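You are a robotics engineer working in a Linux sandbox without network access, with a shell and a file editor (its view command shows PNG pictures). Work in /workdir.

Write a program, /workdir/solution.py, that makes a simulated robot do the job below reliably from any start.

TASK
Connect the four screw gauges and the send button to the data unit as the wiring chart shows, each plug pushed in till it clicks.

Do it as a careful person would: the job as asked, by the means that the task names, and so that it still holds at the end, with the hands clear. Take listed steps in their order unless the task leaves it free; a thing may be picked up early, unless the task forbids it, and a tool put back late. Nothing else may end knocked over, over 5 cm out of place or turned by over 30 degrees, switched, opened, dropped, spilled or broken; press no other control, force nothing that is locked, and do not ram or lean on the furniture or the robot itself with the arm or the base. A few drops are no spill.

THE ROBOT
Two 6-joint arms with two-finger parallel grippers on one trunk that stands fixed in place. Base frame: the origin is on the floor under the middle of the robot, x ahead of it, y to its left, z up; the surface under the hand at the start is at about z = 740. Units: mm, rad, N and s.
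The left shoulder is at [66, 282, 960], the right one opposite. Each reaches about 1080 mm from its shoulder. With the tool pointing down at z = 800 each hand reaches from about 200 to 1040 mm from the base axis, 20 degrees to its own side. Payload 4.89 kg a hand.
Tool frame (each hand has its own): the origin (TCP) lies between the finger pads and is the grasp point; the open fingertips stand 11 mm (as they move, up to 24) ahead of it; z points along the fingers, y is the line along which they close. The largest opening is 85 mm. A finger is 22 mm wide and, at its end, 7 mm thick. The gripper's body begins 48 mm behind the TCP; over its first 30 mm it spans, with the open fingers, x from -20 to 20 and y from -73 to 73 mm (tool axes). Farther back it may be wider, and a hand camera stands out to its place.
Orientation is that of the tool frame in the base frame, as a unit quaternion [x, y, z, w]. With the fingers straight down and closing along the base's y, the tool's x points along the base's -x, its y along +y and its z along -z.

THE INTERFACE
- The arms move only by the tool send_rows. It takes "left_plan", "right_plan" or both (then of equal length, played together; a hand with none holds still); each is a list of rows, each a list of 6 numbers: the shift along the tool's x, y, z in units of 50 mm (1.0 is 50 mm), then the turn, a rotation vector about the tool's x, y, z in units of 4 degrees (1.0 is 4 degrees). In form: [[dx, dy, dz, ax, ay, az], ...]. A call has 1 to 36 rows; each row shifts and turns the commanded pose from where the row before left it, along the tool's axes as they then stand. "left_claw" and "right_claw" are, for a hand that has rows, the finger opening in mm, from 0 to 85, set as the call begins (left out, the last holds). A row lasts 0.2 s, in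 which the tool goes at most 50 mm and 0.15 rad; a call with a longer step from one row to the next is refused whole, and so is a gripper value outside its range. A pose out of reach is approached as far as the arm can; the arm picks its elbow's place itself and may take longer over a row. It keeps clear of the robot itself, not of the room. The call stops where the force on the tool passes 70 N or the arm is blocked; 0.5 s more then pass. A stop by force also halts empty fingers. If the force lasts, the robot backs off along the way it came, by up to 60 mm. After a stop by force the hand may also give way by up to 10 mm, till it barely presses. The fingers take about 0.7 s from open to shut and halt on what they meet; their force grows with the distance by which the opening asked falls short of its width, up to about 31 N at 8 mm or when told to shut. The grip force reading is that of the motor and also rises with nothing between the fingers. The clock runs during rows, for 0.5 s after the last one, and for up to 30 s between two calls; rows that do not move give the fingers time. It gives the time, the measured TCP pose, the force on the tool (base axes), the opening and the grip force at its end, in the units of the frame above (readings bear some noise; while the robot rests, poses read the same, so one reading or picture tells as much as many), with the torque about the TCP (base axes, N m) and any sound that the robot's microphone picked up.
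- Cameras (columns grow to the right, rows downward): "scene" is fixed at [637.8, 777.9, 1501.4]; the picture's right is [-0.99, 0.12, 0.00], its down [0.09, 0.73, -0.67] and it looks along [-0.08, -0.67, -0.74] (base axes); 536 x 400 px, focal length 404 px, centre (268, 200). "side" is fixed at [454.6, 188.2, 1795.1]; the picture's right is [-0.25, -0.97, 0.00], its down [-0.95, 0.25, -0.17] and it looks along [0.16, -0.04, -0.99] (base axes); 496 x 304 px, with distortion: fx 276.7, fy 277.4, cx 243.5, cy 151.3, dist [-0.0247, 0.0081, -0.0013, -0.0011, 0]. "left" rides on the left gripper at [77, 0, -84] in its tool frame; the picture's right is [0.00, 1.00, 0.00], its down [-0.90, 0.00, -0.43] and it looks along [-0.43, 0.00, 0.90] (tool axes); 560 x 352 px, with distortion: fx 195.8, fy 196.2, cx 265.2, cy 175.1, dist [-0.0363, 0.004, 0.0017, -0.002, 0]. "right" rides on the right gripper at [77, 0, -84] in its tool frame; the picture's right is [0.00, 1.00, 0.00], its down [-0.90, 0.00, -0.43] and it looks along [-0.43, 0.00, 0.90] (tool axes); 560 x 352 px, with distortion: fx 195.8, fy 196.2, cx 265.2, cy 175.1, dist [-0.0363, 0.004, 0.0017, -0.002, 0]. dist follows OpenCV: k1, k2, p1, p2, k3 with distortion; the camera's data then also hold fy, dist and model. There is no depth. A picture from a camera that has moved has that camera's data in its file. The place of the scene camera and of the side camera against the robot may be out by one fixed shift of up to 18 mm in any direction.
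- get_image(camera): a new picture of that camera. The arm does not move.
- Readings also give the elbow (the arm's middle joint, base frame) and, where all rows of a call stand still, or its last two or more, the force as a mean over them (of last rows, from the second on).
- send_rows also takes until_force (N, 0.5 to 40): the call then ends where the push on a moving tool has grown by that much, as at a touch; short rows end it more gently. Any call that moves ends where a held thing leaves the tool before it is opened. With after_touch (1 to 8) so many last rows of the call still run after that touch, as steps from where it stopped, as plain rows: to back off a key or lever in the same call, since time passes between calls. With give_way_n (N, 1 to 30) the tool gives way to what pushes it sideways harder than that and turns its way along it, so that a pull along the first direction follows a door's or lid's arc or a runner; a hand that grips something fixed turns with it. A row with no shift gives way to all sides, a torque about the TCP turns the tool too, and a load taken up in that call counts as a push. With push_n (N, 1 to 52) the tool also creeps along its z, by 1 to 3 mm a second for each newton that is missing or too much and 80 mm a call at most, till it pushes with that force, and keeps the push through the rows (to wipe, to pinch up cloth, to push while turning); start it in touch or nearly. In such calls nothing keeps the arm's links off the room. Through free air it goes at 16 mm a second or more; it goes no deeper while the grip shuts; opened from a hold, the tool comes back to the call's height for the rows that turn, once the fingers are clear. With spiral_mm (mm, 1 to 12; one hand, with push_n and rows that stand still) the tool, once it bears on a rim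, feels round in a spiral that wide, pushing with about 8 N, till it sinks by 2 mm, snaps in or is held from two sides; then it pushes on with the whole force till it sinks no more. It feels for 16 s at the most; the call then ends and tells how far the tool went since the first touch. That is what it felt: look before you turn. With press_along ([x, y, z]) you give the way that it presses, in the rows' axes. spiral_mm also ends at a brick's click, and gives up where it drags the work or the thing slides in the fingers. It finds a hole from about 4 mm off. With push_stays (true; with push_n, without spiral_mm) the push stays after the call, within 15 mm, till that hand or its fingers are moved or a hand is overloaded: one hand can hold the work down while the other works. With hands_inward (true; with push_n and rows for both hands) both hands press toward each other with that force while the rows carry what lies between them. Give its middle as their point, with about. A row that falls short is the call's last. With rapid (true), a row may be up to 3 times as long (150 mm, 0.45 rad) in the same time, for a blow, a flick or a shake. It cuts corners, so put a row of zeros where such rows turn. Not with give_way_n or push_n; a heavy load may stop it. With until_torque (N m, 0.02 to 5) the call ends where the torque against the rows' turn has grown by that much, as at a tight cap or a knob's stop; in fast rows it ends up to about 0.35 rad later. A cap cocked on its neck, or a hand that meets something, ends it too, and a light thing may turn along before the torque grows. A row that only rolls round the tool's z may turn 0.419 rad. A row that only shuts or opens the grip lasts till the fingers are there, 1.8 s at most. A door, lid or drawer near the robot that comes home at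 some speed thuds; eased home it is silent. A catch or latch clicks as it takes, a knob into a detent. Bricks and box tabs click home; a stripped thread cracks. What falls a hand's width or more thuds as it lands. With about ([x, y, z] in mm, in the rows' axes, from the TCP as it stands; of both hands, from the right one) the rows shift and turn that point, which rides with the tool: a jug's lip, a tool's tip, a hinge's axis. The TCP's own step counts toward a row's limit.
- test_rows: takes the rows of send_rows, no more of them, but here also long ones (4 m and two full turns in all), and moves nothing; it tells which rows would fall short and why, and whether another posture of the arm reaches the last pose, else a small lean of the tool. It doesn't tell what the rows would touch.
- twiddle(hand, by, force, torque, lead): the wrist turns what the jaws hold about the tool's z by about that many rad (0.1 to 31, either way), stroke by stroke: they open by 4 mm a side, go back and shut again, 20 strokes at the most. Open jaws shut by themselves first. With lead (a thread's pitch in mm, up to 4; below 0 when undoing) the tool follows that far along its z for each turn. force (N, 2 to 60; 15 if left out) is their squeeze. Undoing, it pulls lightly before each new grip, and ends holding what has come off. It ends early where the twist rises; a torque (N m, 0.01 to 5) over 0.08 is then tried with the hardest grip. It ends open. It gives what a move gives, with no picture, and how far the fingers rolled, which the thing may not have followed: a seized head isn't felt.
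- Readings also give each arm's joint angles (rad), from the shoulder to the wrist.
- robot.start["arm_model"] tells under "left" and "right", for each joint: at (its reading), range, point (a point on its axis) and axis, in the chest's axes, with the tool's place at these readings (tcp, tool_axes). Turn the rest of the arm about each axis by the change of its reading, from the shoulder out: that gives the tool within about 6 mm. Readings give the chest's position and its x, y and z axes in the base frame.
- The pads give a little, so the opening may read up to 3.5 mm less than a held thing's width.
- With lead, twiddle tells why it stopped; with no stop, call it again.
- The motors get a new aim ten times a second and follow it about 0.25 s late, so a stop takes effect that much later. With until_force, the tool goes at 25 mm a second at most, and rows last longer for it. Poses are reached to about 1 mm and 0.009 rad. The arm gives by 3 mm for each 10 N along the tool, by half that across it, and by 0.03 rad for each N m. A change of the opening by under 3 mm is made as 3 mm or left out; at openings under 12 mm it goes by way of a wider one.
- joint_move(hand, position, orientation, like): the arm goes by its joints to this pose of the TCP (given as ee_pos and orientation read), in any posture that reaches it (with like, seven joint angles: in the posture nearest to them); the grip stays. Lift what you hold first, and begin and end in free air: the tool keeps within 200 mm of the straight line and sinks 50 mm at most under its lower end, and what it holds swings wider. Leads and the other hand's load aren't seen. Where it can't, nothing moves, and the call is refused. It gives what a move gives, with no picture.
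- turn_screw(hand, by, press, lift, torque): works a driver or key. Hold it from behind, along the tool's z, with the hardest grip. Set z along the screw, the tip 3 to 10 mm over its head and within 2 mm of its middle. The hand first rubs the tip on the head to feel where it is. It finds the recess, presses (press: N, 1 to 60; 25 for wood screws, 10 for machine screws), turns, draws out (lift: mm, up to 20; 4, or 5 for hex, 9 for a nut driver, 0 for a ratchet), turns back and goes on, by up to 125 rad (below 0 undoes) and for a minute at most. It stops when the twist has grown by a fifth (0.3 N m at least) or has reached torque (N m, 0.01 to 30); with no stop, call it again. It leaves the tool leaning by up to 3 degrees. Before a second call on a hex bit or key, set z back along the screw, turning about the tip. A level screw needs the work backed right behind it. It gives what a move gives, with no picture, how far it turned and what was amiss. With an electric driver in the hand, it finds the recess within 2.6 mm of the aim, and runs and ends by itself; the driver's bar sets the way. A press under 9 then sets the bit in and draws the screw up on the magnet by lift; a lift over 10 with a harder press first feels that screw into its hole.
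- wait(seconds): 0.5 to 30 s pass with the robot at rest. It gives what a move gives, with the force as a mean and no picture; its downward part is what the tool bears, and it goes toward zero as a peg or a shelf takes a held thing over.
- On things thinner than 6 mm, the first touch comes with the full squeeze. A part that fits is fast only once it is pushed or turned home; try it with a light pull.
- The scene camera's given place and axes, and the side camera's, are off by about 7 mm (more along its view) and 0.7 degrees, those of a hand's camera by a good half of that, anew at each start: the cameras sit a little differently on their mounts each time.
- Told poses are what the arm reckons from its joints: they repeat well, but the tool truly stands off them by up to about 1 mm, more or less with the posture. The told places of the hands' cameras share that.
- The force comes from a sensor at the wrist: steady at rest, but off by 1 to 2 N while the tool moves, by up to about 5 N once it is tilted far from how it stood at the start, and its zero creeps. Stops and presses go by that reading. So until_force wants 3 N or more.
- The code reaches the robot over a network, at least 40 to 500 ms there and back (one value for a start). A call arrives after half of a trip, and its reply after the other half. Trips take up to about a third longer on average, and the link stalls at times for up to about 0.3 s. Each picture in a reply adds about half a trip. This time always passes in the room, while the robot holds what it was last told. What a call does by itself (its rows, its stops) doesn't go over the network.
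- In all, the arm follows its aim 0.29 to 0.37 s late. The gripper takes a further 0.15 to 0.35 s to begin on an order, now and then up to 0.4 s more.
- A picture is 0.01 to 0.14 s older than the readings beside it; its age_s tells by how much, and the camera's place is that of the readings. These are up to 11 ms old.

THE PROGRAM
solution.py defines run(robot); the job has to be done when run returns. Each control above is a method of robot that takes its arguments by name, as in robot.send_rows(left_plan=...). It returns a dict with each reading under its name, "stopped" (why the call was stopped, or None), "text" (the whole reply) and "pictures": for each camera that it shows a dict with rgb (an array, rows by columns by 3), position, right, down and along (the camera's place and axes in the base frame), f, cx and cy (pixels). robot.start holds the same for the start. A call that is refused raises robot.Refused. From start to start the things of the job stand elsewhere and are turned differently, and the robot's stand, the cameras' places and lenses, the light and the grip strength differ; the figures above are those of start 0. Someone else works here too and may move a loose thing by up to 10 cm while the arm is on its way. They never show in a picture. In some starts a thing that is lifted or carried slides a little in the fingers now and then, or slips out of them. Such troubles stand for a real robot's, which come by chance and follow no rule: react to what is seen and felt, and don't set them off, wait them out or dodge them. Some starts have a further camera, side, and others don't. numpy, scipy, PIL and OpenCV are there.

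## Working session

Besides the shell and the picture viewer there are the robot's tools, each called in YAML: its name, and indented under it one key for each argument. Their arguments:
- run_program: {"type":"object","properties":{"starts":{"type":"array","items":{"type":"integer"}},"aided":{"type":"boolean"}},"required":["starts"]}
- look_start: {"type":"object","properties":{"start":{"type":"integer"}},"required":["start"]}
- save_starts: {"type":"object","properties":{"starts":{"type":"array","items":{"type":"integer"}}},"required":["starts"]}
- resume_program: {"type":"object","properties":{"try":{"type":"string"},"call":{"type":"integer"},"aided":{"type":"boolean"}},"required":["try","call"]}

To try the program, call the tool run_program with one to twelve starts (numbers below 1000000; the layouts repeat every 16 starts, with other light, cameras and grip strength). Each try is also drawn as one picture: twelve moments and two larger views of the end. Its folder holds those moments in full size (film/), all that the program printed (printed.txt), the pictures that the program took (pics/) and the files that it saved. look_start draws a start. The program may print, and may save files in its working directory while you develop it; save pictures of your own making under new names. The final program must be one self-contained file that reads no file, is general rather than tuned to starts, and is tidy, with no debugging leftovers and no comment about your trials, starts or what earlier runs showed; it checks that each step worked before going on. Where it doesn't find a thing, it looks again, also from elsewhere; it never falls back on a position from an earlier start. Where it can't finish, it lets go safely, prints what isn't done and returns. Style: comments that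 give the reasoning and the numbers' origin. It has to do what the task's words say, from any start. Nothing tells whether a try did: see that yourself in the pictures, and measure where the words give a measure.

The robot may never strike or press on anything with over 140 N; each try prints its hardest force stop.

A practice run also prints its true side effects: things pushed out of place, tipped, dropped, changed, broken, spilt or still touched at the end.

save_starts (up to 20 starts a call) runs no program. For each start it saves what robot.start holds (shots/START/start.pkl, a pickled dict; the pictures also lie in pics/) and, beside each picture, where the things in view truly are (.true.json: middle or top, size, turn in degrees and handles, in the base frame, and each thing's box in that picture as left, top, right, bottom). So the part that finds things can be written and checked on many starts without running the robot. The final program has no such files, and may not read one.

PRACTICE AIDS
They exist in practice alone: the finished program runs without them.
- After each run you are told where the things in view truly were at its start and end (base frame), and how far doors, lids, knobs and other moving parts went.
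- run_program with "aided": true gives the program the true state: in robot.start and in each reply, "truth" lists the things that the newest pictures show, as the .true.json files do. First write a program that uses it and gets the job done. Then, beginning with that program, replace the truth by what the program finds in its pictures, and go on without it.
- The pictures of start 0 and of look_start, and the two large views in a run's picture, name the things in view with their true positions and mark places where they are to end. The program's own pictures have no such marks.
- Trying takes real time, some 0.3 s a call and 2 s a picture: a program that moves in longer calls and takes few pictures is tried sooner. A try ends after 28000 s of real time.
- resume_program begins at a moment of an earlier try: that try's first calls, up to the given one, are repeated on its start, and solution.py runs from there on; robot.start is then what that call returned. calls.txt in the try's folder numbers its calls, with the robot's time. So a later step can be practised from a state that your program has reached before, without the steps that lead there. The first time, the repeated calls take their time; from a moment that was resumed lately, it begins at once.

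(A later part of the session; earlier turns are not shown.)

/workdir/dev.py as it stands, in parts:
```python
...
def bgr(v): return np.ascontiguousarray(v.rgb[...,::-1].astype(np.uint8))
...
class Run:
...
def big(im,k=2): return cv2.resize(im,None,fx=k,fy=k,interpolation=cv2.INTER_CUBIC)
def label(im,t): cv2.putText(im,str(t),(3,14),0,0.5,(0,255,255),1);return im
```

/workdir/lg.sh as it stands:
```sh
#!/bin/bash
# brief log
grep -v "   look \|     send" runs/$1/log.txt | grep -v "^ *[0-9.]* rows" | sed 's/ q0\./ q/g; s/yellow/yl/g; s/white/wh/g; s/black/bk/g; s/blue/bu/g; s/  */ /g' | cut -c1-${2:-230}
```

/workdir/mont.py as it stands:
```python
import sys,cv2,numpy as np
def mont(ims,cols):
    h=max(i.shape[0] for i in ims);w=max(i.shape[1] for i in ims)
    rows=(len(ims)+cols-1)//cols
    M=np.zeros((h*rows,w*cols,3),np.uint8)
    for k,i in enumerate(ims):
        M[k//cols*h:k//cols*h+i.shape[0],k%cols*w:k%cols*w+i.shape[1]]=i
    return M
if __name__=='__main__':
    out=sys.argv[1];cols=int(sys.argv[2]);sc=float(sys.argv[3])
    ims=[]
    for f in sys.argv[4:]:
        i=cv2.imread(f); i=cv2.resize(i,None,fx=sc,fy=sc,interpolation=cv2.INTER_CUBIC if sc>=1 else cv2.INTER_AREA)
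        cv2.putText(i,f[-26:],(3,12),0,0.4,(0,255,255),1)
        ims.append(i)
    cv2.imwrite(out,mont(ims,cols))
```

```bash
cd /workdir && for s in 66 70 71; do echo == $s; ./lg.sh 026_start$s 200 | grep -v "order\|close "; done
```

```text
== 66
 50.3 SURVEY yl(-244,431,94 q93) yl(-220,44,-87 q93) red(-66,31,-85 q89) bu(-71,424,93 q88) red(-97,540,93 q91) wh(-117,448,92 q86) wh(-104,38,-88 q84) bu(-27,-104,-84 q84) bk(-118,-117,95 q79) || 
 50.3 SHIFT bu(-27,-104,-84 q84) (0, 24, 0, 0) to [-177.4 -128.8]
 105.4 SURVEY yl(-221,44,-87 q93) yl(-244,431,94 q92) bu(-182,-136,-116 q91) red(-105,35,-108 q89) red(-97,539,93 q91) wh(-117,448,92 q86) wh(-122,38,-100 q86) bu(-64,357,93 q86) bk(-118,-117,95 q83) 
 105.4 CONNECT red(-97,539,93 q91) gauges 0 (20, 0.0, -3.0, 0.0)
 133.2 held err [-2.1 -0.3 0.5] tilt 90
 148.0 SURVEY yl(-244,431,94 q93) yl(-220,44,-87 q93) bu(-181,-137,-116 q91) red(-107,24,-120 q87) bu(-65,357,93 q88) wh(-122,38,-101 q85) bk(-117,-117,95 q84) wh(-117,448,92 q84) || redg:-0.6/90
 148.0 CONNECT bk(-117,-117,95 q84) unit 4 (20, 0.0, -3.0, 0.0)
 175.4 held err [-3.5 0.7 0.3] tilt 90
 189.9 SURVEY yl(-244,431,94 q93) yl(-220,44,-87 q93) bu(-181,-136,-116 q91) red(-107,24,-120 q88) bu(-64,358,93 q88) wh(-122,38,-101 q85) wh(-116,448,92 q84) || redg:-0.8/89 blau:-1.2/71
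 189.9 CONNECT wh(-116,448,92 q84) gauges 3 (20, 0.0, -3.0, 0.0)
 222.3 held err [ 0.3 0.5 -0.4] tilt 90
 237.3 SURVEY yl(-244,431,94 q93) yl(-220,44,-87 q93) bu(-181,-137,-122 q91) red(-106,24,-119 q88) bu(-65,358,93 q88) wh(-132,-29,-74 q83) || redg:-0.1/89 whig:0.4/79 blau:-1.8/70
 237.3 CONNECT bu(-181,-137,-122 q91) unit 3 (20, 0.0, -3.0, 0.0)
 267.5 held err [ 0.3 -0.6 0.2] tilt 90
 282.1 SURVEY yl(-220,43,-87 q93) yl(-244,431,94 q93) red(-106,24,-119 q88) bu(-65,360,101 q88) wh(-125,-3,-34 q81) || redg:-0.4/90 whig:0.6/77 bluu:0.2/86 blau:-0.8/72
 282.1 CONNECT red(-106,24,-119 q88) unit 1 (20, 0.0, -3.0, 0.0)
 308.9 held err [-18.9 1.2 -2.2] tilt 91
 356.7 PUT DOWN
 364.6 PRINT Trying again, as the red plug did not click.
 366.8 SURVEY yl(-220,44,-87 q93) yl(-244,431,94 q93) bu(-65,366,112 q89) red(-82,41,180 q88) wh(-119,-60,-60 q83) || redg:-0.4/89 whig:-0.4/80 redu:-5.5/0! bluu:0.6/87 blau:-1.4/70
 366.8 SHIFT bu(-65,366,112 q89) (0, 0, 0, 0) to [-154.7 391.2]
 406.2 SURVEY yl(-244,431,94 q93) yl(-220,44,-87 q93) bu(-155,391,113 q89) red(-85,41,-175 q89) wh(-118,-61,-60 q83) || redg:-0.6/90 whig:0.2/77 redu:-5.1/0! bluu:0.3/86 blau:-1.0/70
 406.2 CONNECT wh(-118,-61,-60 q83) unit 2 (20, 0.0, -3.0, 0.0)
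 431.6 held err [-0.6 0.1 0.4] tilt 90
 446.3 SURVEY yl(-220,44,-87 q93) yl(-244,431,94 q92) bu(-156,391,113 q89) red(-85,41,-175 q89) || redg:-0.1/90 whig:-0.1/79 redu:-3.9/0! whiu:0.1/80 bluu:0.3/86 blau:-1.7/71
 446.3 CONNECT bu(-156,391,113 q89) gauges 1 (20, 0.0, -3.0, 0.0)
 472.8 held err [-0.3 -0.2 -0.2] tilt 90
 487.1 SURVEY yl(-220,44,-87 q93) yl(-244,431,94 q93) red(-84,50,-151 q89) || redg:-0.4/89 blug:0.0/86 whig:-0.4/75 redu:-4.0/0! whiu:0.1/82 bluu:0.3/85 blau:-0.8/72
 487.1 CONNECT yl(-220,44,-87 q93) unit 0 (20, 0.0, -3.0, 0.0)
 516.2 held err [-1.1 0.2 0.4] tilt 90
 531.1 SURVEY yl(-234,369,108 q92) red(-84,51,-150 q89) || redg:-0.4/89 blug:0.4/88 whig:0.0/78 yelu:0.4/92 redu:-4.0/0! whiu:0.2/81 bluu:0.3/87 blau:-0.8/70
 531.1 CONNECT yl(-234,369,108 q92) gauges 2 (20, 0.0, -3.0, 0.0)
 561.0 held err [-0.9 0.2 0. ] tilt 90
 575.4 SURVEY red(-83,51,-150 q89) || redg:0.0/90 blug:0.5/86 yelg:0.3/90 whig:0.3/78 yelu:0.4/92 redu:-3.6/0! whiu:0.2/78 bluu:0.2/86 blau:-0.6/72
 575.4 PRINT Trying again, as no plug shows that can be taken.
 580.3 SURVEY red(-83,49,-147 q86) || 
 580.3 PRINT Trying again, as no plug shows that can be taken.
 584.3 SURVEY red(-83,52,-152 q87) || 
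 584.3 PRINT Trying again, as no plug shows that can be taken.
 588.1 SURVEY red(-81,51,-148 q82) || 
 588.1 PRINT Trying again, as no plug shows that can be taken.
 592.7 SURVEY red(-83,51,-150 q89) || redg:-0.5/90 blug:-0.0/87 yelg:0.0/90 whig:0.8/72 yelu:0.6/91 redu:-4.5/0! whiu:-0.1/82 bluu:0.4/86 blau:-1.4/70
 592.7 PULL red [-90.6 130.1] -49 [-99.4 45.4 0. ]
 620.6 SURVEY red(-107,81,-119 q75) || redg:-0.2/90 blug:0.1/86 yelg:2.3/86 whig:0.2/66 yelu:0.6/87 redu:-4.0/0! whiu:-0.1/79 bluu:0.1/87 blau:-1.7/69
 620.6 PUSH AGAIN yl plug into socket 3 from the left of the gauges 2.3163745377468654
 646.1 SURVEY red(-107,81,-118 q75) || redg:-0.2/90 blug:0.2/86 yelg:0.3/91 whig:0.3/64 yelu:0.6/85 redu:-4.0/0! whiu:0.2/80 bluu:0.2/86 blau:-1.1/71
 646.1 CONNECT red(-107,81,-118 q75) unit 1 (20, 0.0, -3.0, 0.0)
 657.3 PRINT Trying again, as the red plug is not where it was seen.
 661.6 SURVEY red(-107,70,-109 q84) || redg:0.1/89 blug:0.3/86 yelg:0.1/91 whig:0.4/65 yelu:1.0/89 redu:-3.7/0! whiu:0.2/80 bluu:0.7/87 blau:-0.6/70
 661.6 SHIFT red(-107,70,-109 q84) (20, 0.0, -3.0, 0.0) to [-152.4 45. ]
 697.1 SURVEY red(-107,70,-110 q86) || redg:-0.4/90 blug:-0.1/86 yelg:-0.3/91 whig:-0.1/64 yelu:0.8/85 redu:-3.2/0! whiu:0.3/78 bluu:0.2/86 blau:-0.9/70
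 697.1 CONNECT red(-107,70,-110 q86) unit 1 (20, 10, -3.0, 0.0)
 732.3 SURVEY red(-108,71,-111 q85) || redg:-0.4/89 blug:0.2/86 yelg:0.1/91 whig:-0.3/66 yelu:0.7/86 redu:1.0/0! whiu:-0.1/79 bluu:0.2/87 blau:-1.0/71
 732.3 CONNECT red(-108,71,-111 q85) unit 1 (20, -10, -3.0, 0.0)
 765.6 held err [ 7.6 0. -5.6] tilt 108
 824.9 PUT DOWN
 834.8 PRINT Trying again, as the red plug did not click.
 837.0 SURVEY red(-69,41,-22 q88) || redg:-0.4/90 blug:0.2/88 yelg:0.1/91 whig:0.3/67 yelu:0.9/86 redu:-1.2/0! whiu:0.5/78 bluu:0.4/85 blau:-2.0/72
 837.0 CONNECT red(-69,41,-22 q88) unit 1 (20, 0.0, -3.0, 0.0)
 858.6 held err [-1.6 -0.1 0. ] tilt 90
 873.2 SURVEY || redg:-0.3/89 blug:0.4/85 yelg:0.1/91 whig:0.1/64 yelu:1.0/89 redu:1.0/88 whiu:0.6/80 bluu:0.5/86 blau:-0.6/71
 873.2 PRINT All plugs clicked and are seen to sit in their sockets.
== 70
 40.0 SURVEY yl(-213,409,89 q91) yl(-224,20,-92 q91) red(-50,51,-97 q89) bk(-91,-106,93 q86) bu(-102,511,89 q88) wh(-102,-20,-92 q85) bu(-33,-11,-89 q87) red(-61,558,88 q88) wh(-37,379,90 q82) || 
 40.0 SHIFT wh(-37,379,90 q82) (0, -17, 0, 0) to [-82.1 379.2]
 94.3 SURVEY yl(-223,20,-92 q93) yl(-213,410,89 q91) bu(-33,-11,-90 q89) red(-50,50,-96 q88) bk(-91,-106,93 q85) bu(-103,511,88 q87) red(-61,558,89 q88) wh(-103,-22,-94 q82) wh(-81,382,97 q81) || 
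 94.3 SHIFT bu(-33,-11,-90 q89) (0, 21, 0, 0) to [-152.7 -10.8]
 138.3 SURVEY yl(-224,20,-92 q93) yl(-213,410,89 q92) bu(-151,-11,-89 q91) bu(-103,513,86 q89) wh(-120,-22,-82 q85) bk(-90,-106,92 q86) red(-136,55,-86 q86) red(-77,555,90 q89) wh(-80,383,87 q82) || 
 138.3 SHIFT wh(-120,-22,-82 q85) (0, -17, 0, 0) to [-195.3 -72. ]
 171.9 SURVEY yl(-224,20,-92 q93) yl(-213,410,89 q92) bu(-151,-11,-89 q91) bu(-103,513,87 q90) bk(-91,-105,94 q86) red(-136,55,-87 q86) red(-77,555,91 q89) wh(-120,-22,-82 q84) wh(-80,383,88 q83) || 
 171.9 SHIFT wh(-120,-22,-82 q84) (-30, -10, 0, 0) to [-195.3 -72.1]
 213.7 SURVEY bu(-155,-12,-87 q92) yl(-224,20,-92 q93) yl(-213,410,89 q91) red(-141,55,-85 q90) bu(-103,514,87 q89) wh(-194,-74,-96 q84) bk(-91,-105,93 q84) wh(-92,322,80 q84) red(-76,555,90 q88) || 
 213.7 CONNECT bu(-103,514,87 q89) gauges 1 (20, 0.0, -3.0, 0.0)
 260.2 held err [ 0.1 -0.4 0.5] tilt 90
 272.8 SURVEY yl(-224,20,-92 q93) bu(-157,-17,-88 q91) yl(-213,410,89 q91) red(-141,54,-86 q90) bk(-91,-106,93 q86) wh(-195,-75,-97 q85) wh(-92,321,81 q84) red(-76,555,89 q89) || blug:0.4/88
 272.8 CONNECT red(-76,555,89 q89) gauges 0 (20, 0.0, -3.0, 0.0)
 296.5 held err [-0.6 0. 0.5] tilt 90
 309.0 SURVEY yl(-213,410,89 q92) bu(-157,-17,-89 q91) yl(-224,20,-92 q91) red(-141,54,-85 q89) bk(-91,-106,93 q87) wh(-195,-75,-96 q85) wh(-93,322,81 q85) || redg:0.2/89 blug:0.6/88
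 309.0 CONNECT bk(-91,-106,93 q87) unit 4 (20, 0.0, -3.0, 0.0)
 330.7 held err [-2.8 -0.3 0.5] tilt 90
 343.4 SURVEY yl(-213,410,89 q92) yl(-223,20,-92 q93) red(-141,54,-85 q90) bu(-157,-18,-89 q88) wh(-93,322,81 q85) wh(-194,-75,-96 q79) || redg:0.0/90 blug:0.6/88 blau:-1.6/67
 343.4 CONNECT wh(-93,322,81 q85) gauges 3 (20, 0.0, -3.0, 0.0)
 365.6 held err [0.6 0.3 0.4] tilt 90
 378.5 SURVEY bu(-158,-32,-93 q91) yl(-213,410,89 q91) yl(-224,20,-92 q91) red(-138,41,-74 q90) wh(-198,-94,-104 q86) || redg:0.7/89 blug:0.8/87 whig:0.5/72 blau:-1.4/67
 378.5 SHIFT red(-138,41,-74 q90) (20, 0.0, -3.0, 0.0) to [-107.6 40.8]
 407.8 SURVEY yl(-223,20,-92 q93) bu(-143,-31,-109 q91) yl(-213,409,89 q90) red(-104,38,-69 q89) wh(-194,-89,-118 q84) || redg:0.4/90 blug:0.3/88 whig:0.0/69 blau:-3.3/65
 407.8 CONNECT red(-104,38,-69 q89) unit 1 (20, 0.0, -3.0, 0.0)
 434.0 held err [-0.6 0.2 -4.6] tilt 106
 486.6 PUT DOWN
 494.0 PRINT Trying again, as the red plug did not click.
 496.1 SURVEY yl(-213,409,89 q91) yl(-223,20,-92 q91) bu(-109,-72,-99 q88) red(-35,36,-16 q89) wh(-187,-104,-116 q84) || redg:0.4/89 blug:0.5/88 whig:0.5/70 redu:-2.1/0! blau:-1.8/66
 496.1 CONNECT red(-35,36,-16 q89) unit 1 (20, 0.0, -3.0, 0.0)
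 515.5 held err [ 0.8 0.3 -1.3] tilt 99
 541.3 SURVEY yl(-213,409,89 q91) yl(-224,19,-92 q91) bu(-106,-80,-106 q89) wh(-188,-108,-113 q85) || redg:0.6/90 blug:0.6/87 whig:0.6/69 redu:0.9/87 blau:-1.6/67
 541.3 CONNECT bu(-106,-80,-106 q89) unit 3 (20, 0.0, -3.0, 0.0)
 564.1 held err [-0.4 0. -1.2] tilt 83
 597.4 SURVEY yl(-213,410,89 q92) yl(-224,20,-92 q93) wh(-188,-108,-118 q85) || redg:0.6/89 blug:0.6/87 whig:0.6/68 redu:1.5/87 bluu:0.7/86 blau:-2.5/67
 597.4 CONNECT wh(-188,-108,-118 q85) unit 2 (20, 0.0, -3.0, 0.0)
 623.6 held err [-0.1 0. 0.5] tilt 90
 636.3 SURVEY yl(-213,410,89 q92) yl(-223,20,-92 q90) || redg:0.3/89 blug:0.6/87 whig:0.6/72 redu:1.3/87 whiu:0.2/83 bluu:0.3/86 blau:-2.2/66
 636.3 CONNECT yl(-213,410,89 q92) gauges 2 (20, 0.0, -3.0, 0.0)
 662.2 held err [-0.6 -0.3 -0.1] tilt 90
 674.8 SURVEY yl(-224,7,-104 q91) || redg:0.6/89 blug:0.9/87 yelg:0.7/89 whig:0.7/70 redu:1.2/86 whiu:0.7/83 bluu:0.6/87 blau:-2.7/65
 674.8 CONNECT yl(-224,7,-104 q91) unit 0 (20, 0.0, -3.0, 0.0)
 700.7 held err [-1.2 0.5 0.6] tilt 90
 713.5 SURVEY || redg:0.3/89 blug:0.4/85 yelg:0.8/89 whig:0.6/70 yelu:0.5/91 redu:1.5/89 whiu:0.1/82 bluu:0.4/87 blau:-2.1/65
 713.5 PRINT All plugs clicked and are seen to sit in their sockets.
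== 71
 46.3 SURVEY yl(-205,419,93 q93) yl(-186,30,-87 q92) red(-221,-110,-88 q91) red(-246,400,93 q91) bu(-119,507,105 q89) wh(-102,312,99 q86) wh(-32,-88,-72 q83) bu(-28,-7,-79 q82) bk(-130,-103,90 q78) ||
 46.3 SHIFT bu(-28,-7,-79 q82) (0, 24, 0, 0) to [-73. -56.7]
 95.6 SURVEY yl(-205,419,93 q93) yl(-186,31,-87 q92) red(-221,-109,-88 q90) red(-246,400,93 q90) bu(-113,470,97 q90) bu(-71,-58,-83 q87) wh(-101,311,100 q86) wh(-31,-89,-72 q84) bk(-131,-103,90 q79) |
 95.6 SHIFT wh(-31,-89,-72 q84) (0, 21, 0, 0) to [ -76.5 -113.6]
 139.1 SURVEY yl(-205,419,93 q93) yl(-186,30,-87 q92) red(-222,-109,-88 q91) red(-246,400,93 q90) bu(-110,451,97 q90) wh(-76,-116,-85 q86) wh(-102,292,96 q86) bk(-131,-103,90 q80) bu(-81,-75,-70 q68 u
 139.1 CONNECT wh(-76,-116,-85 q86) unit 2 (20, 0.0, -3.0, 0.0)
 165.6 held err [ 9.7 -0.6 -9. ] tilt 84
 210.7 PUT DOWN
 219.4 PRINT Trying again, as the wh plug did not click.
 221.4 SURVEY yl(-205,418,93 q92) yl(-186,31,-87 q92) red(-222,-109,-88 q91) red(-246,400,93 q90) bu(-127,-53,-61 q89) bu(-109,451,97 q89) wh(-101,298,86 q84) wh(-53,-3,2 q84) bk(-130,-102,90 q79) || 
 221.4 CONNECT bk(-130,-102,90 q79) unit 4 (20, 0.0, -3.0, 0.0)
 248.5 held err [-6.1 0. 0.8] tilt 90
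 262.6 SURVEY yl(-205,419,93 q93) yl(-186,30,-87 q92) red(-222,-110,-87 q91) red(-246,401,93 q90) bu(-110,452,97 q90) bu(-127,-52,-61 q88) wh(-53,-3,2 q85) wh(-102,299,86 q84) || whiu:-2.8/4! blau:-1.
 262.6 CONNECT wh(-53,-3,2 q85) unit 2 (20, 0.0, -3.0, 0.0)
 284.8 held err [ 3. -0.6 -2.4] tilt 79
 331.0 SURVEY yl(-205,419,93 q93) yl(-186,30,-87 q93) red(-222,-109,-88 q91) red(-246,400,93 q90) bu(-109,452,98 q90) bu(-123,-69,-83 q88) wh(-103,299,83 q84) || whiu:0.9/80 blau:-1.8/69
 331.0 CONNECT bu(-109,452,98 q90) gauges 1 (20, 0.0, -3.0, 0.0)
 355.8 held err [-0.1 -0.5 0.4] tilt 90
 371.1 SURVEY yl(-205,419,93 q93) yl(-186,30,-87 q92) red(-222,-110,-88 q91) red(-246,400,93 q90) bu(-123,-69,-83 q88) wh(-104,298,74 q85) || blug:0.5/86 whiu:-0.0/81 blau:-1.2/69
 371.1 CONNECT wh(-104,298,74 q85) gauges 3 (20, 0.0, -3.0, 0.0)
 395.2 held err [ 1.8 -0.6 1. ] tilt 90
 409.5 SURVEY yl(-205,419,93 q93) yl(-186,30,-87 q92) red(-221,-110,-87 q91) red(-246,400,93 q91) bu(-123,-69,-83 q88) || blug:0.5/88 whig:0.2/79 whiu:-0.1/82 blau:-1.8/69
 409.5 CONNECT bu(-123,-69,-83 q88) unit 3 (20, 0.0, -3.0, 0.0)
 432.6 held err [-1.2 -0.2 0.6] tilt 90
 447.0 SURVEY yl(-205,419,93 q92) yl(-186,30,-87 q92) red(-221,-109,-88 q91) red(-246,400,93 q90) || blug:0.4/87 whig:-0.2/81 whiu:0.8/81 bluu:0.4/86 blau:-1.3/70
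 447.0 CONNECT yl(-186,30,-87 q92) unit 0 (20, 0.0, -3.0, 0.0)
 474.0 held err [-2. -0.4 0.4] tilt 90
 488.4 SURVEY yl(-201,385,100 q91) red(-246,400,93 q91) red(-222,-110,-88 q91) || blug:0.3/86 whig:0.1/81 yelu:0.3/91 whiu:-0.1/80 bluu:0.5/87 blau:-1.1/69
 488.4 CONNECT yl(-201,385,100 q91) gauges 2 (20, 0.0, -3.0, 0.0)
 515.8 held err [-0.2 -0.8 -0.2] tilt 91
 529.9 SURVEY red(-221,-109,-88 q91) red(-246,400,93 q90) || blug:0.4/86 yelg:0.9/90 whig:0.3/79 yelu:0.6/91 whiu:0.2/78 bluu:0.2/85 blau:-1.7/69
 529.9 CONNECT red(-221,-109,-88 q91) unit 1 (20, 0.0, -3.0, 0.0)
 559.2 held err [-1.9 0. 0.2] tilt 90
 573.2 SURVEY red(-246,407,93 q90) || blug:0.3/87 yelg:0.9/90 whig:-0.1/80 yelu:0.4/91 redu:0.8/88 whiu:0.5/80 bluu:0.4/85 blau:-3.4/69
 573.2 CONNECT red(-246,407,93 q90) gauges 0 (20, 0.0, -3.0, 0.0)
 602.0 held err [ 0.2 -0.7 -0.4] tilt 90
 616.1 SURVEY || redg:-0.2/89 blug:0.7/85 yelg:1.0/90 whig:0.1/82 yelu:0.5/92 redu:0.8/87 whiu:-0.1/81 bluu:-0.0/86 blau:-2.4/68
 616.1 PRINT All plugs clicked and are seen to sit in their sockets.
```

```bash
cd /workdir && cat show.py dev.py crop.py; grep -n "look" runs/026_start66/log.txt | awk '$2>280 && $2<320'; grep -n "look" runs/026_start70/log.txt | awk '$2>405 && $2<440'; grep -n "look" runs/026_start71/log.txt | awk '$2>135 && $2<170'
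```

```text
from dev import *
R=Run(sys.argv[1]);cols=int(sys.argv[2]);k=float(sys.argv[3])
cv2.imwrite('v/a.png',mont([label(big(bgr(R[int(i)])[:290],k),f"{i} {R.meta[int(i)]['hand']} {R.meta[int(i)]['tag']} {R.meta[int(i)]['t']}") for i in sys.argv[4:]],cols))
import glob,json,pickle,cv2,time,sys,numpy as np
np.set_printoptions(precision=2,suppress=True,linewidth=200)
for _f in sorted(glob.glob('/workdir/src/*.py')): exec(compile(open(_f).read(),_f,'exec'))
from mont import mont
def startview(i,h):
    s=pickle.load(open(f'/workdir/shots/{i}/start.pkl','rb'))
    return View(s['pictures'][h],Frame(s[h+'_ee_pos'],Rotation.from_quat(s[h+'_orientation']).as_matrix()),s[h+'_gripper_width'],np.zeros(6))
def bgr(v): return np.ascontiguousarray(v.rgb[...,::-1].astype(np.uint8))
def dots(im,uv,c=(0,0,255),r=1):
    for u in np.reshape(uv,(-1,2)): cv2.circle(im,tuple(np.round(u*16).astype(int)),int(r*16),c,-1,cv2.LINE_AA,4)
def load(run):
    d=pickle.load(open(f'/workdir/runs/{run}/data.pkl','rb'))
    return {k:(View(v[0],Frame(v[1],v[2]),v[3],np.zeros(6)) if k!='U' else v) for k,v in d.items()}
def loadcal(run):
    D=load(run);X,U,G=pickle.load(open(f'/workdir/runs/{run}/cal.pkl','rb'))
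    for k,v in D.items():
        if k!='U': v.remount(X['left' if k.startswith('left') or k=='sl' else 'right'][:6])
    return D,Frame(U,np.eye(3)),Frame(G,np.eye(3))
def truth(i):
    th={}
    for f in glob.glob(f'/workdir/shots/{i%16}/pics/*.true.json'):
        for t in json.load(open(f))['things']:
            if 'plug' in t['name']: th[tuple(t['centre'])]=t['name'].split()[0]
    return th
class Run:
    def __init__(s,run):
        d=pickle.load(open(f'/workdir/runs/{run}/views.pkl','rb'));s.d=d
        s.rows={n:Frame(*f) for n,f in d['rows'].items()};s.U=s.rows['unit'];s.meta=d['views']
        s.bench=np.mean([r.origin[2] for r in s.rows.values()])-45
        s.links=[Link(c,n,i,Frame(s.rows[n].to_base(ROW_SOCKETS[n][i]),s.rows[n].axes)) for c,n,i in d['links']]
    def __getitem__(s,i):
        m=s.meta[i];p=dict(m['pic']);p['rgb']=cv2.imdecode(p['rgb'],1)
        return View(p,Frame(m['origin'],m['axes']),m['opening'],s.d['mount'][m['hand']])
    def true(s,i,colour):
        t=s.meta[i]['truth'] or []
        if isinstance(t,dict): t=t['things']
        return [x for x in t if x['name']==colour+' plug']
def big(im,k=2): return cv2.resize(im,None,fx=k,fy=k,interpolation=cv2.INTER_CUBIC)
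def label(im,t): cv2.putText(im,str(t),(3,14),0,0.5,(0,255,255),1);return im
from dev import *
def crop(R,i,colour,k=5,half=45):
    v=R[i];T=R.true(i,colour);t=min(T,key=lambda t:np.linalg.norm(t['centre']-v.tool.origin));c=np.array(t['centre'])
    maps=without_boxes(v,colour_maps(v,R.U),fixture_boxes(R.rows))
    p=fit_lying_plug(v,maps,colour,c,R.bench,range(0,360,20))
    u=np.round(v.project(c)).astype(int);x0,y0=max(u[0]-half,0),max(u[1]-half,0)
    ims=[big(bgr(v)[y0:y0+2*half,x0:x0+2*half],k),big(cv2.cvtColor((np.nan_to_num(maps[colour],nan=0.3)[y0:y0+2*half,x0:x0+2*half]*255).astype(np.uint8),8),k)]
    tf=Frame(c+p.frame.axes[:,0]*(0 if colour=='black' else 2),p.frame.axes)
    for im in ims:
        for f,col in ((p.frame,(255,0,255)),(tf,(0,255,0))):
            dots(im,(v.project(f.to_base(grid([-14,14],[-8,8],[-8,8]).reshape(-1,3)))-[x0,y0]+0.5)*k,col,1.5)
    return [label(ims[0],f'{i} {p.frame.origin-tf.origin}'),ims[1]]
if __name__=='__main__':
    ims=[]
    for a in sys.argv[2:]:
        r,i=a.split(':');ims+=crop(Run(r),int(i),sys.argv[1],3)
    cv2.imwrite('v/a.png',mont(ims,6))
117: 282.1    look 37 left survey
118: 282.1    look 38 right survey
122: 290.0    look 39 right hover
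130: 308.9    look 40 right held
179: 407.8    look 49 left survey
180: 407.8    look 50 right survey
184: 416.5    look 51 right hover
193: 434.0    look 52 right held
50: 139.1    look 24 left survey
51: 139.1    look 25 right survey
55: 146.1    look 26 right hover
63: 165.6    look 27 right held
```

```bash
cd /workdir && awk '$1>281 && $1<330' runs/026_start66/log.txt | cut -c1-250; awk '$1>405 && $1<440' runs/026_start70/log.txt | cut -c1-250;  awk '$1>138 && $1<170' runs/026_start71/log.txt | cut -c1-250
```

```text
 282.1    look 37 left survey
 282.1    look 38 right survey
 282.1 SURVEY yellow(-220,43,-87 q0.93) yellow(-244,431,94 q0.93) red(-106,24,-119 q0.88) blue(-65,360,101 q0.88) white(-125,-3,-34 q0.81) || redg:-0.4/90 whig:0.6/77 bluu:0.2/86 blau:-0.8/72
 282.1    order 1.6 redu:0.7 whiu:0.4 blug:0.1 yelu:0.2 yelg:0.0
 282.1 CONNECT red(-106,24,-119 q0.88) unit 1 (20, 0.0, -3.0, 0.0)
 290.0    look 39 right hover
 290.0    close red(-107,23,-119 q0.92) err [-0.3  0.4  0.3] tilt 90
 292.3      send right 2 {} [611.8  84.9 791.8] F [ 0.1 -0.8 -0.1] w 25.2 g 0.0   
 296.0      send right 13 {'until_force': 4} [607.3  77.  766.8] F [ 0.9 -0.5 -0.3] w 25.2 g 0.0   
 298.1      send right 3 {'right_claw': 19} [607.3  77.1 767. ] F [ 0.8 -0.4  0.2] w 19.2 g 0.8   
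 299.8      send right 3 {'right_claw': 16} [607.6  77.1 766.9] F [ 1.3 -1.4  2.5] w 17.6 g 4.8   
 301.9      send right 3 {'right_claw': 0} [607.4  77.  766.7] F [ 0.4 -1.1 -0.7] w 16.1 g 34.6   
 308.9      send right 30 {'until_force': 6.0} [644.6  90.3 834.2] F [-0.1  0.4 -0.7] w 16.3 g 34.8   
 308.9    look 40 right held
 308.9    held err [-18.9   1.2  -2.2] tilt 91
 312.0      send right 8 {'until_force': 6.0} [658.3  89.5 815. ] F [-1.6 -0.3 -0.8] w 16.3 g 35.2  stopped in row 7 (right hand): the force on the tool changed by as much as was asked; the commanded pose now l 
 315.1      send right 10 {'push_n': 20.0} [659.7  89.8 813.3] F [-18.8  -0.9  -2.4] w 16.3 g 34.5   
 316.9      send right 4 {} [654.7  89.2 815.4] F [ 0.4 -0.2 -0.2] w 16.3 g 34.6   
 319.0      send right 5 {} [663.5  89.  801.1] F [-13.4  -1.1  -2.6] w 16.1 g 34.7   
 327.1      send right 3 {'push_n': 20.0, 'spiral_mm': 7} [676.5  86.9 792.6] F [-1.5 -0.4  0.1] w 16.1 g 34.3  stopped in row 3 (right hand): it sank and bears again, or is held from two sides; the commanded pose is now t ['the right tool went since
 329.2      send right 5 {'push_n': 20.0} [679.4  87.5 790.6] F [-14.8  -2.5  -2.2] w 16.1 g 34.4   
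 407.8    look 49 left survey
 407.8    look 50 right survey
 407.8 SURVEY yellow(-223,20,-92 q0.93) blue(-143,-31,-109 q0.91) yellow(-213,409,89 q0.90) red(-104,38,-69 q0.89) white(-194,-89,-118 q0.84) || redg:0.4/90 blug:0.3/88 whig:0.0/69 blau:-3.3/65
 407.8    order 1.3 redu:0.7 whiu:0.0 bluu:0.3 yelg:0.0 yelu:0.0
 407.8 CONNECT red(-104,38,-69 q0.89) unit 1 (20, 0.0, -3.0, 0.0)
 416.5    look 51 right hover
 416.5    close red(-103,37,-71 q0.92) err [ 2.1 -0.7 -0.8] tilt 95
 418.1      send right 2 {} [702.   -0.5 791.4] F [0.7 0.4 0.6] w 25.2 g 0.1   
 421.8      send right 13 {'until_force': 4} [704.   -6.6 769.6] F [0.1 1.  1. ] w 25.2 g 0.1  stopped in row 13 (right hand): the force on the tool changed by as much as was asked; the commanded pose now  
 423.0      send right 2 {} [703.9  -6.5 769.7] F [0.4 0.7 0. ] w 25.2 g 0.0   
 424.8      send right 3 {'right_claw': 19} [703.9  -6.5 769.9] F [0.2 0.  0.5] w 19.2 g 0.1   
 426.2      send right 3 {'right_claw': 16} [703.9  -6.5 770.1] F [ 0.1 -0.1  0.4] w 16.4 g 1.4   
 428.0      send right 3 {'right_claw': 0} [704.   -6.5 770.4] F [0.5 0.1 0.6] w 16.0 g 38.2   
 434.0      send right 26 {'until_force': 6.0} [743.6  -9.6 837.6] F [ 0.2  0.8 -0.2] w 16.0 g 37.7   
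 434.0    look 52 right held
 434.0    held err [-0.6  0.2 -4.6] tilt 106
 436.6      send right 8 {'until_force': 6.0} [767.7 -11.2 807.3] F [ 0.1  0.7 -0.3] w 16.0 g 38.2   
 439.4      send right 10 {'push_n': 20.0} [776.2 -10.  806.9] F [-19.6  -2.2   2. ] w 16.0 g 37.8   
 139.1    look 24 left survey
 139.1    look 25 right survey
 139.1 SURVEY yellow(-205,419,93 q0.93) yellow(-186,30,-87 q0.92) red(-222,-109,-88 q0.91) red(-246,400,93 q0.90) blue(-110,451,97 q0.90) white(-76,-116,-85 q0.86) white(-102,292,96 q0.86) black(-131,-103,90 q0.80) blue(-81,-75,-70 q0.68 under white)
 139.1    order 1.5 whiu:0.1 whig:0.4 bluu:0.2 blug:0.0 blau:0.0 yelu:0.0 yelg:0.0 redu:0.0 redg:0.0
 139.1 CONNECT white(-76,-116,-85 q0.86) unit 2 (20, 0.0, -3.0, 0.0)
 146.1    look 26 right hover
 146.1    close white(-78,-124,-81 q0.85) err [ 1.7 -9.9 -8.7] tilt 83
 148.2      send right 2 {} [628.8 -61.4 790.7] F [ 0.2 -0.4  0.7] w 24.8 g 0.1   
 151.8      send right 13 {'until_force': 4} [630.3 -69.4 767.4] F [ 0.  -0.3  0.8] w 24.8 g 0.0   
 154.3      send right 3 {'right_claw': 19} [630.4 -69.4 767.5] F [ 0.2 -0.3  0.6] w 18.8 g 0.0   
 155.9      send right 3 {'right_claw': 16} [630.4 -69.4 767.5] F [ 0.1 -0.5  0.5] w 16.0 g 0.4   
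 157.9      send right 3 {'right_claw': 0} [630.4 -69.4 767.5] F [ 0.3 -0.5  0.9] w 16.0 g 23.6   
 165.6      send right 33 {'until_force': 6.0} [646.   45.5 834.2] F [-0.5 -0.5 -0.8] w 16.0 g 24.3   
 165.6    look 27 right held
 165.6    held err [ 9.7 -0.6 -9. ] tilt 84
 168.7      send right 8 {'until_force': 6.0} [668.8  45.  804.6] F [-0.3 -0.3 -0.7] w 16.0 g 24.2   
```

```bash
cd /workdir && cat > s2.py <<'E'
from dev import *
ims=[]
for a in sys.argv[3:]:
    r,ii=a.split(':');R=Run(r)
    for i in ii.split(','):
        ims.append(label(big(bgr(R[int(i)])[40:330,120:420],float(sys.argv[2])),f"{r[-7:]} {i} {R.meta[int(i)]['tag']} {R.meta[int(i)]['t']}"))
cv2.imwrite('v/a.png',mont(ims,int(sys.argv[1])))
E
python3 s2.py 3 1.7 026_start66:38,39,40 026_start70:50,51,52 026_start71:25,26,27
```

```text
(no output)
```

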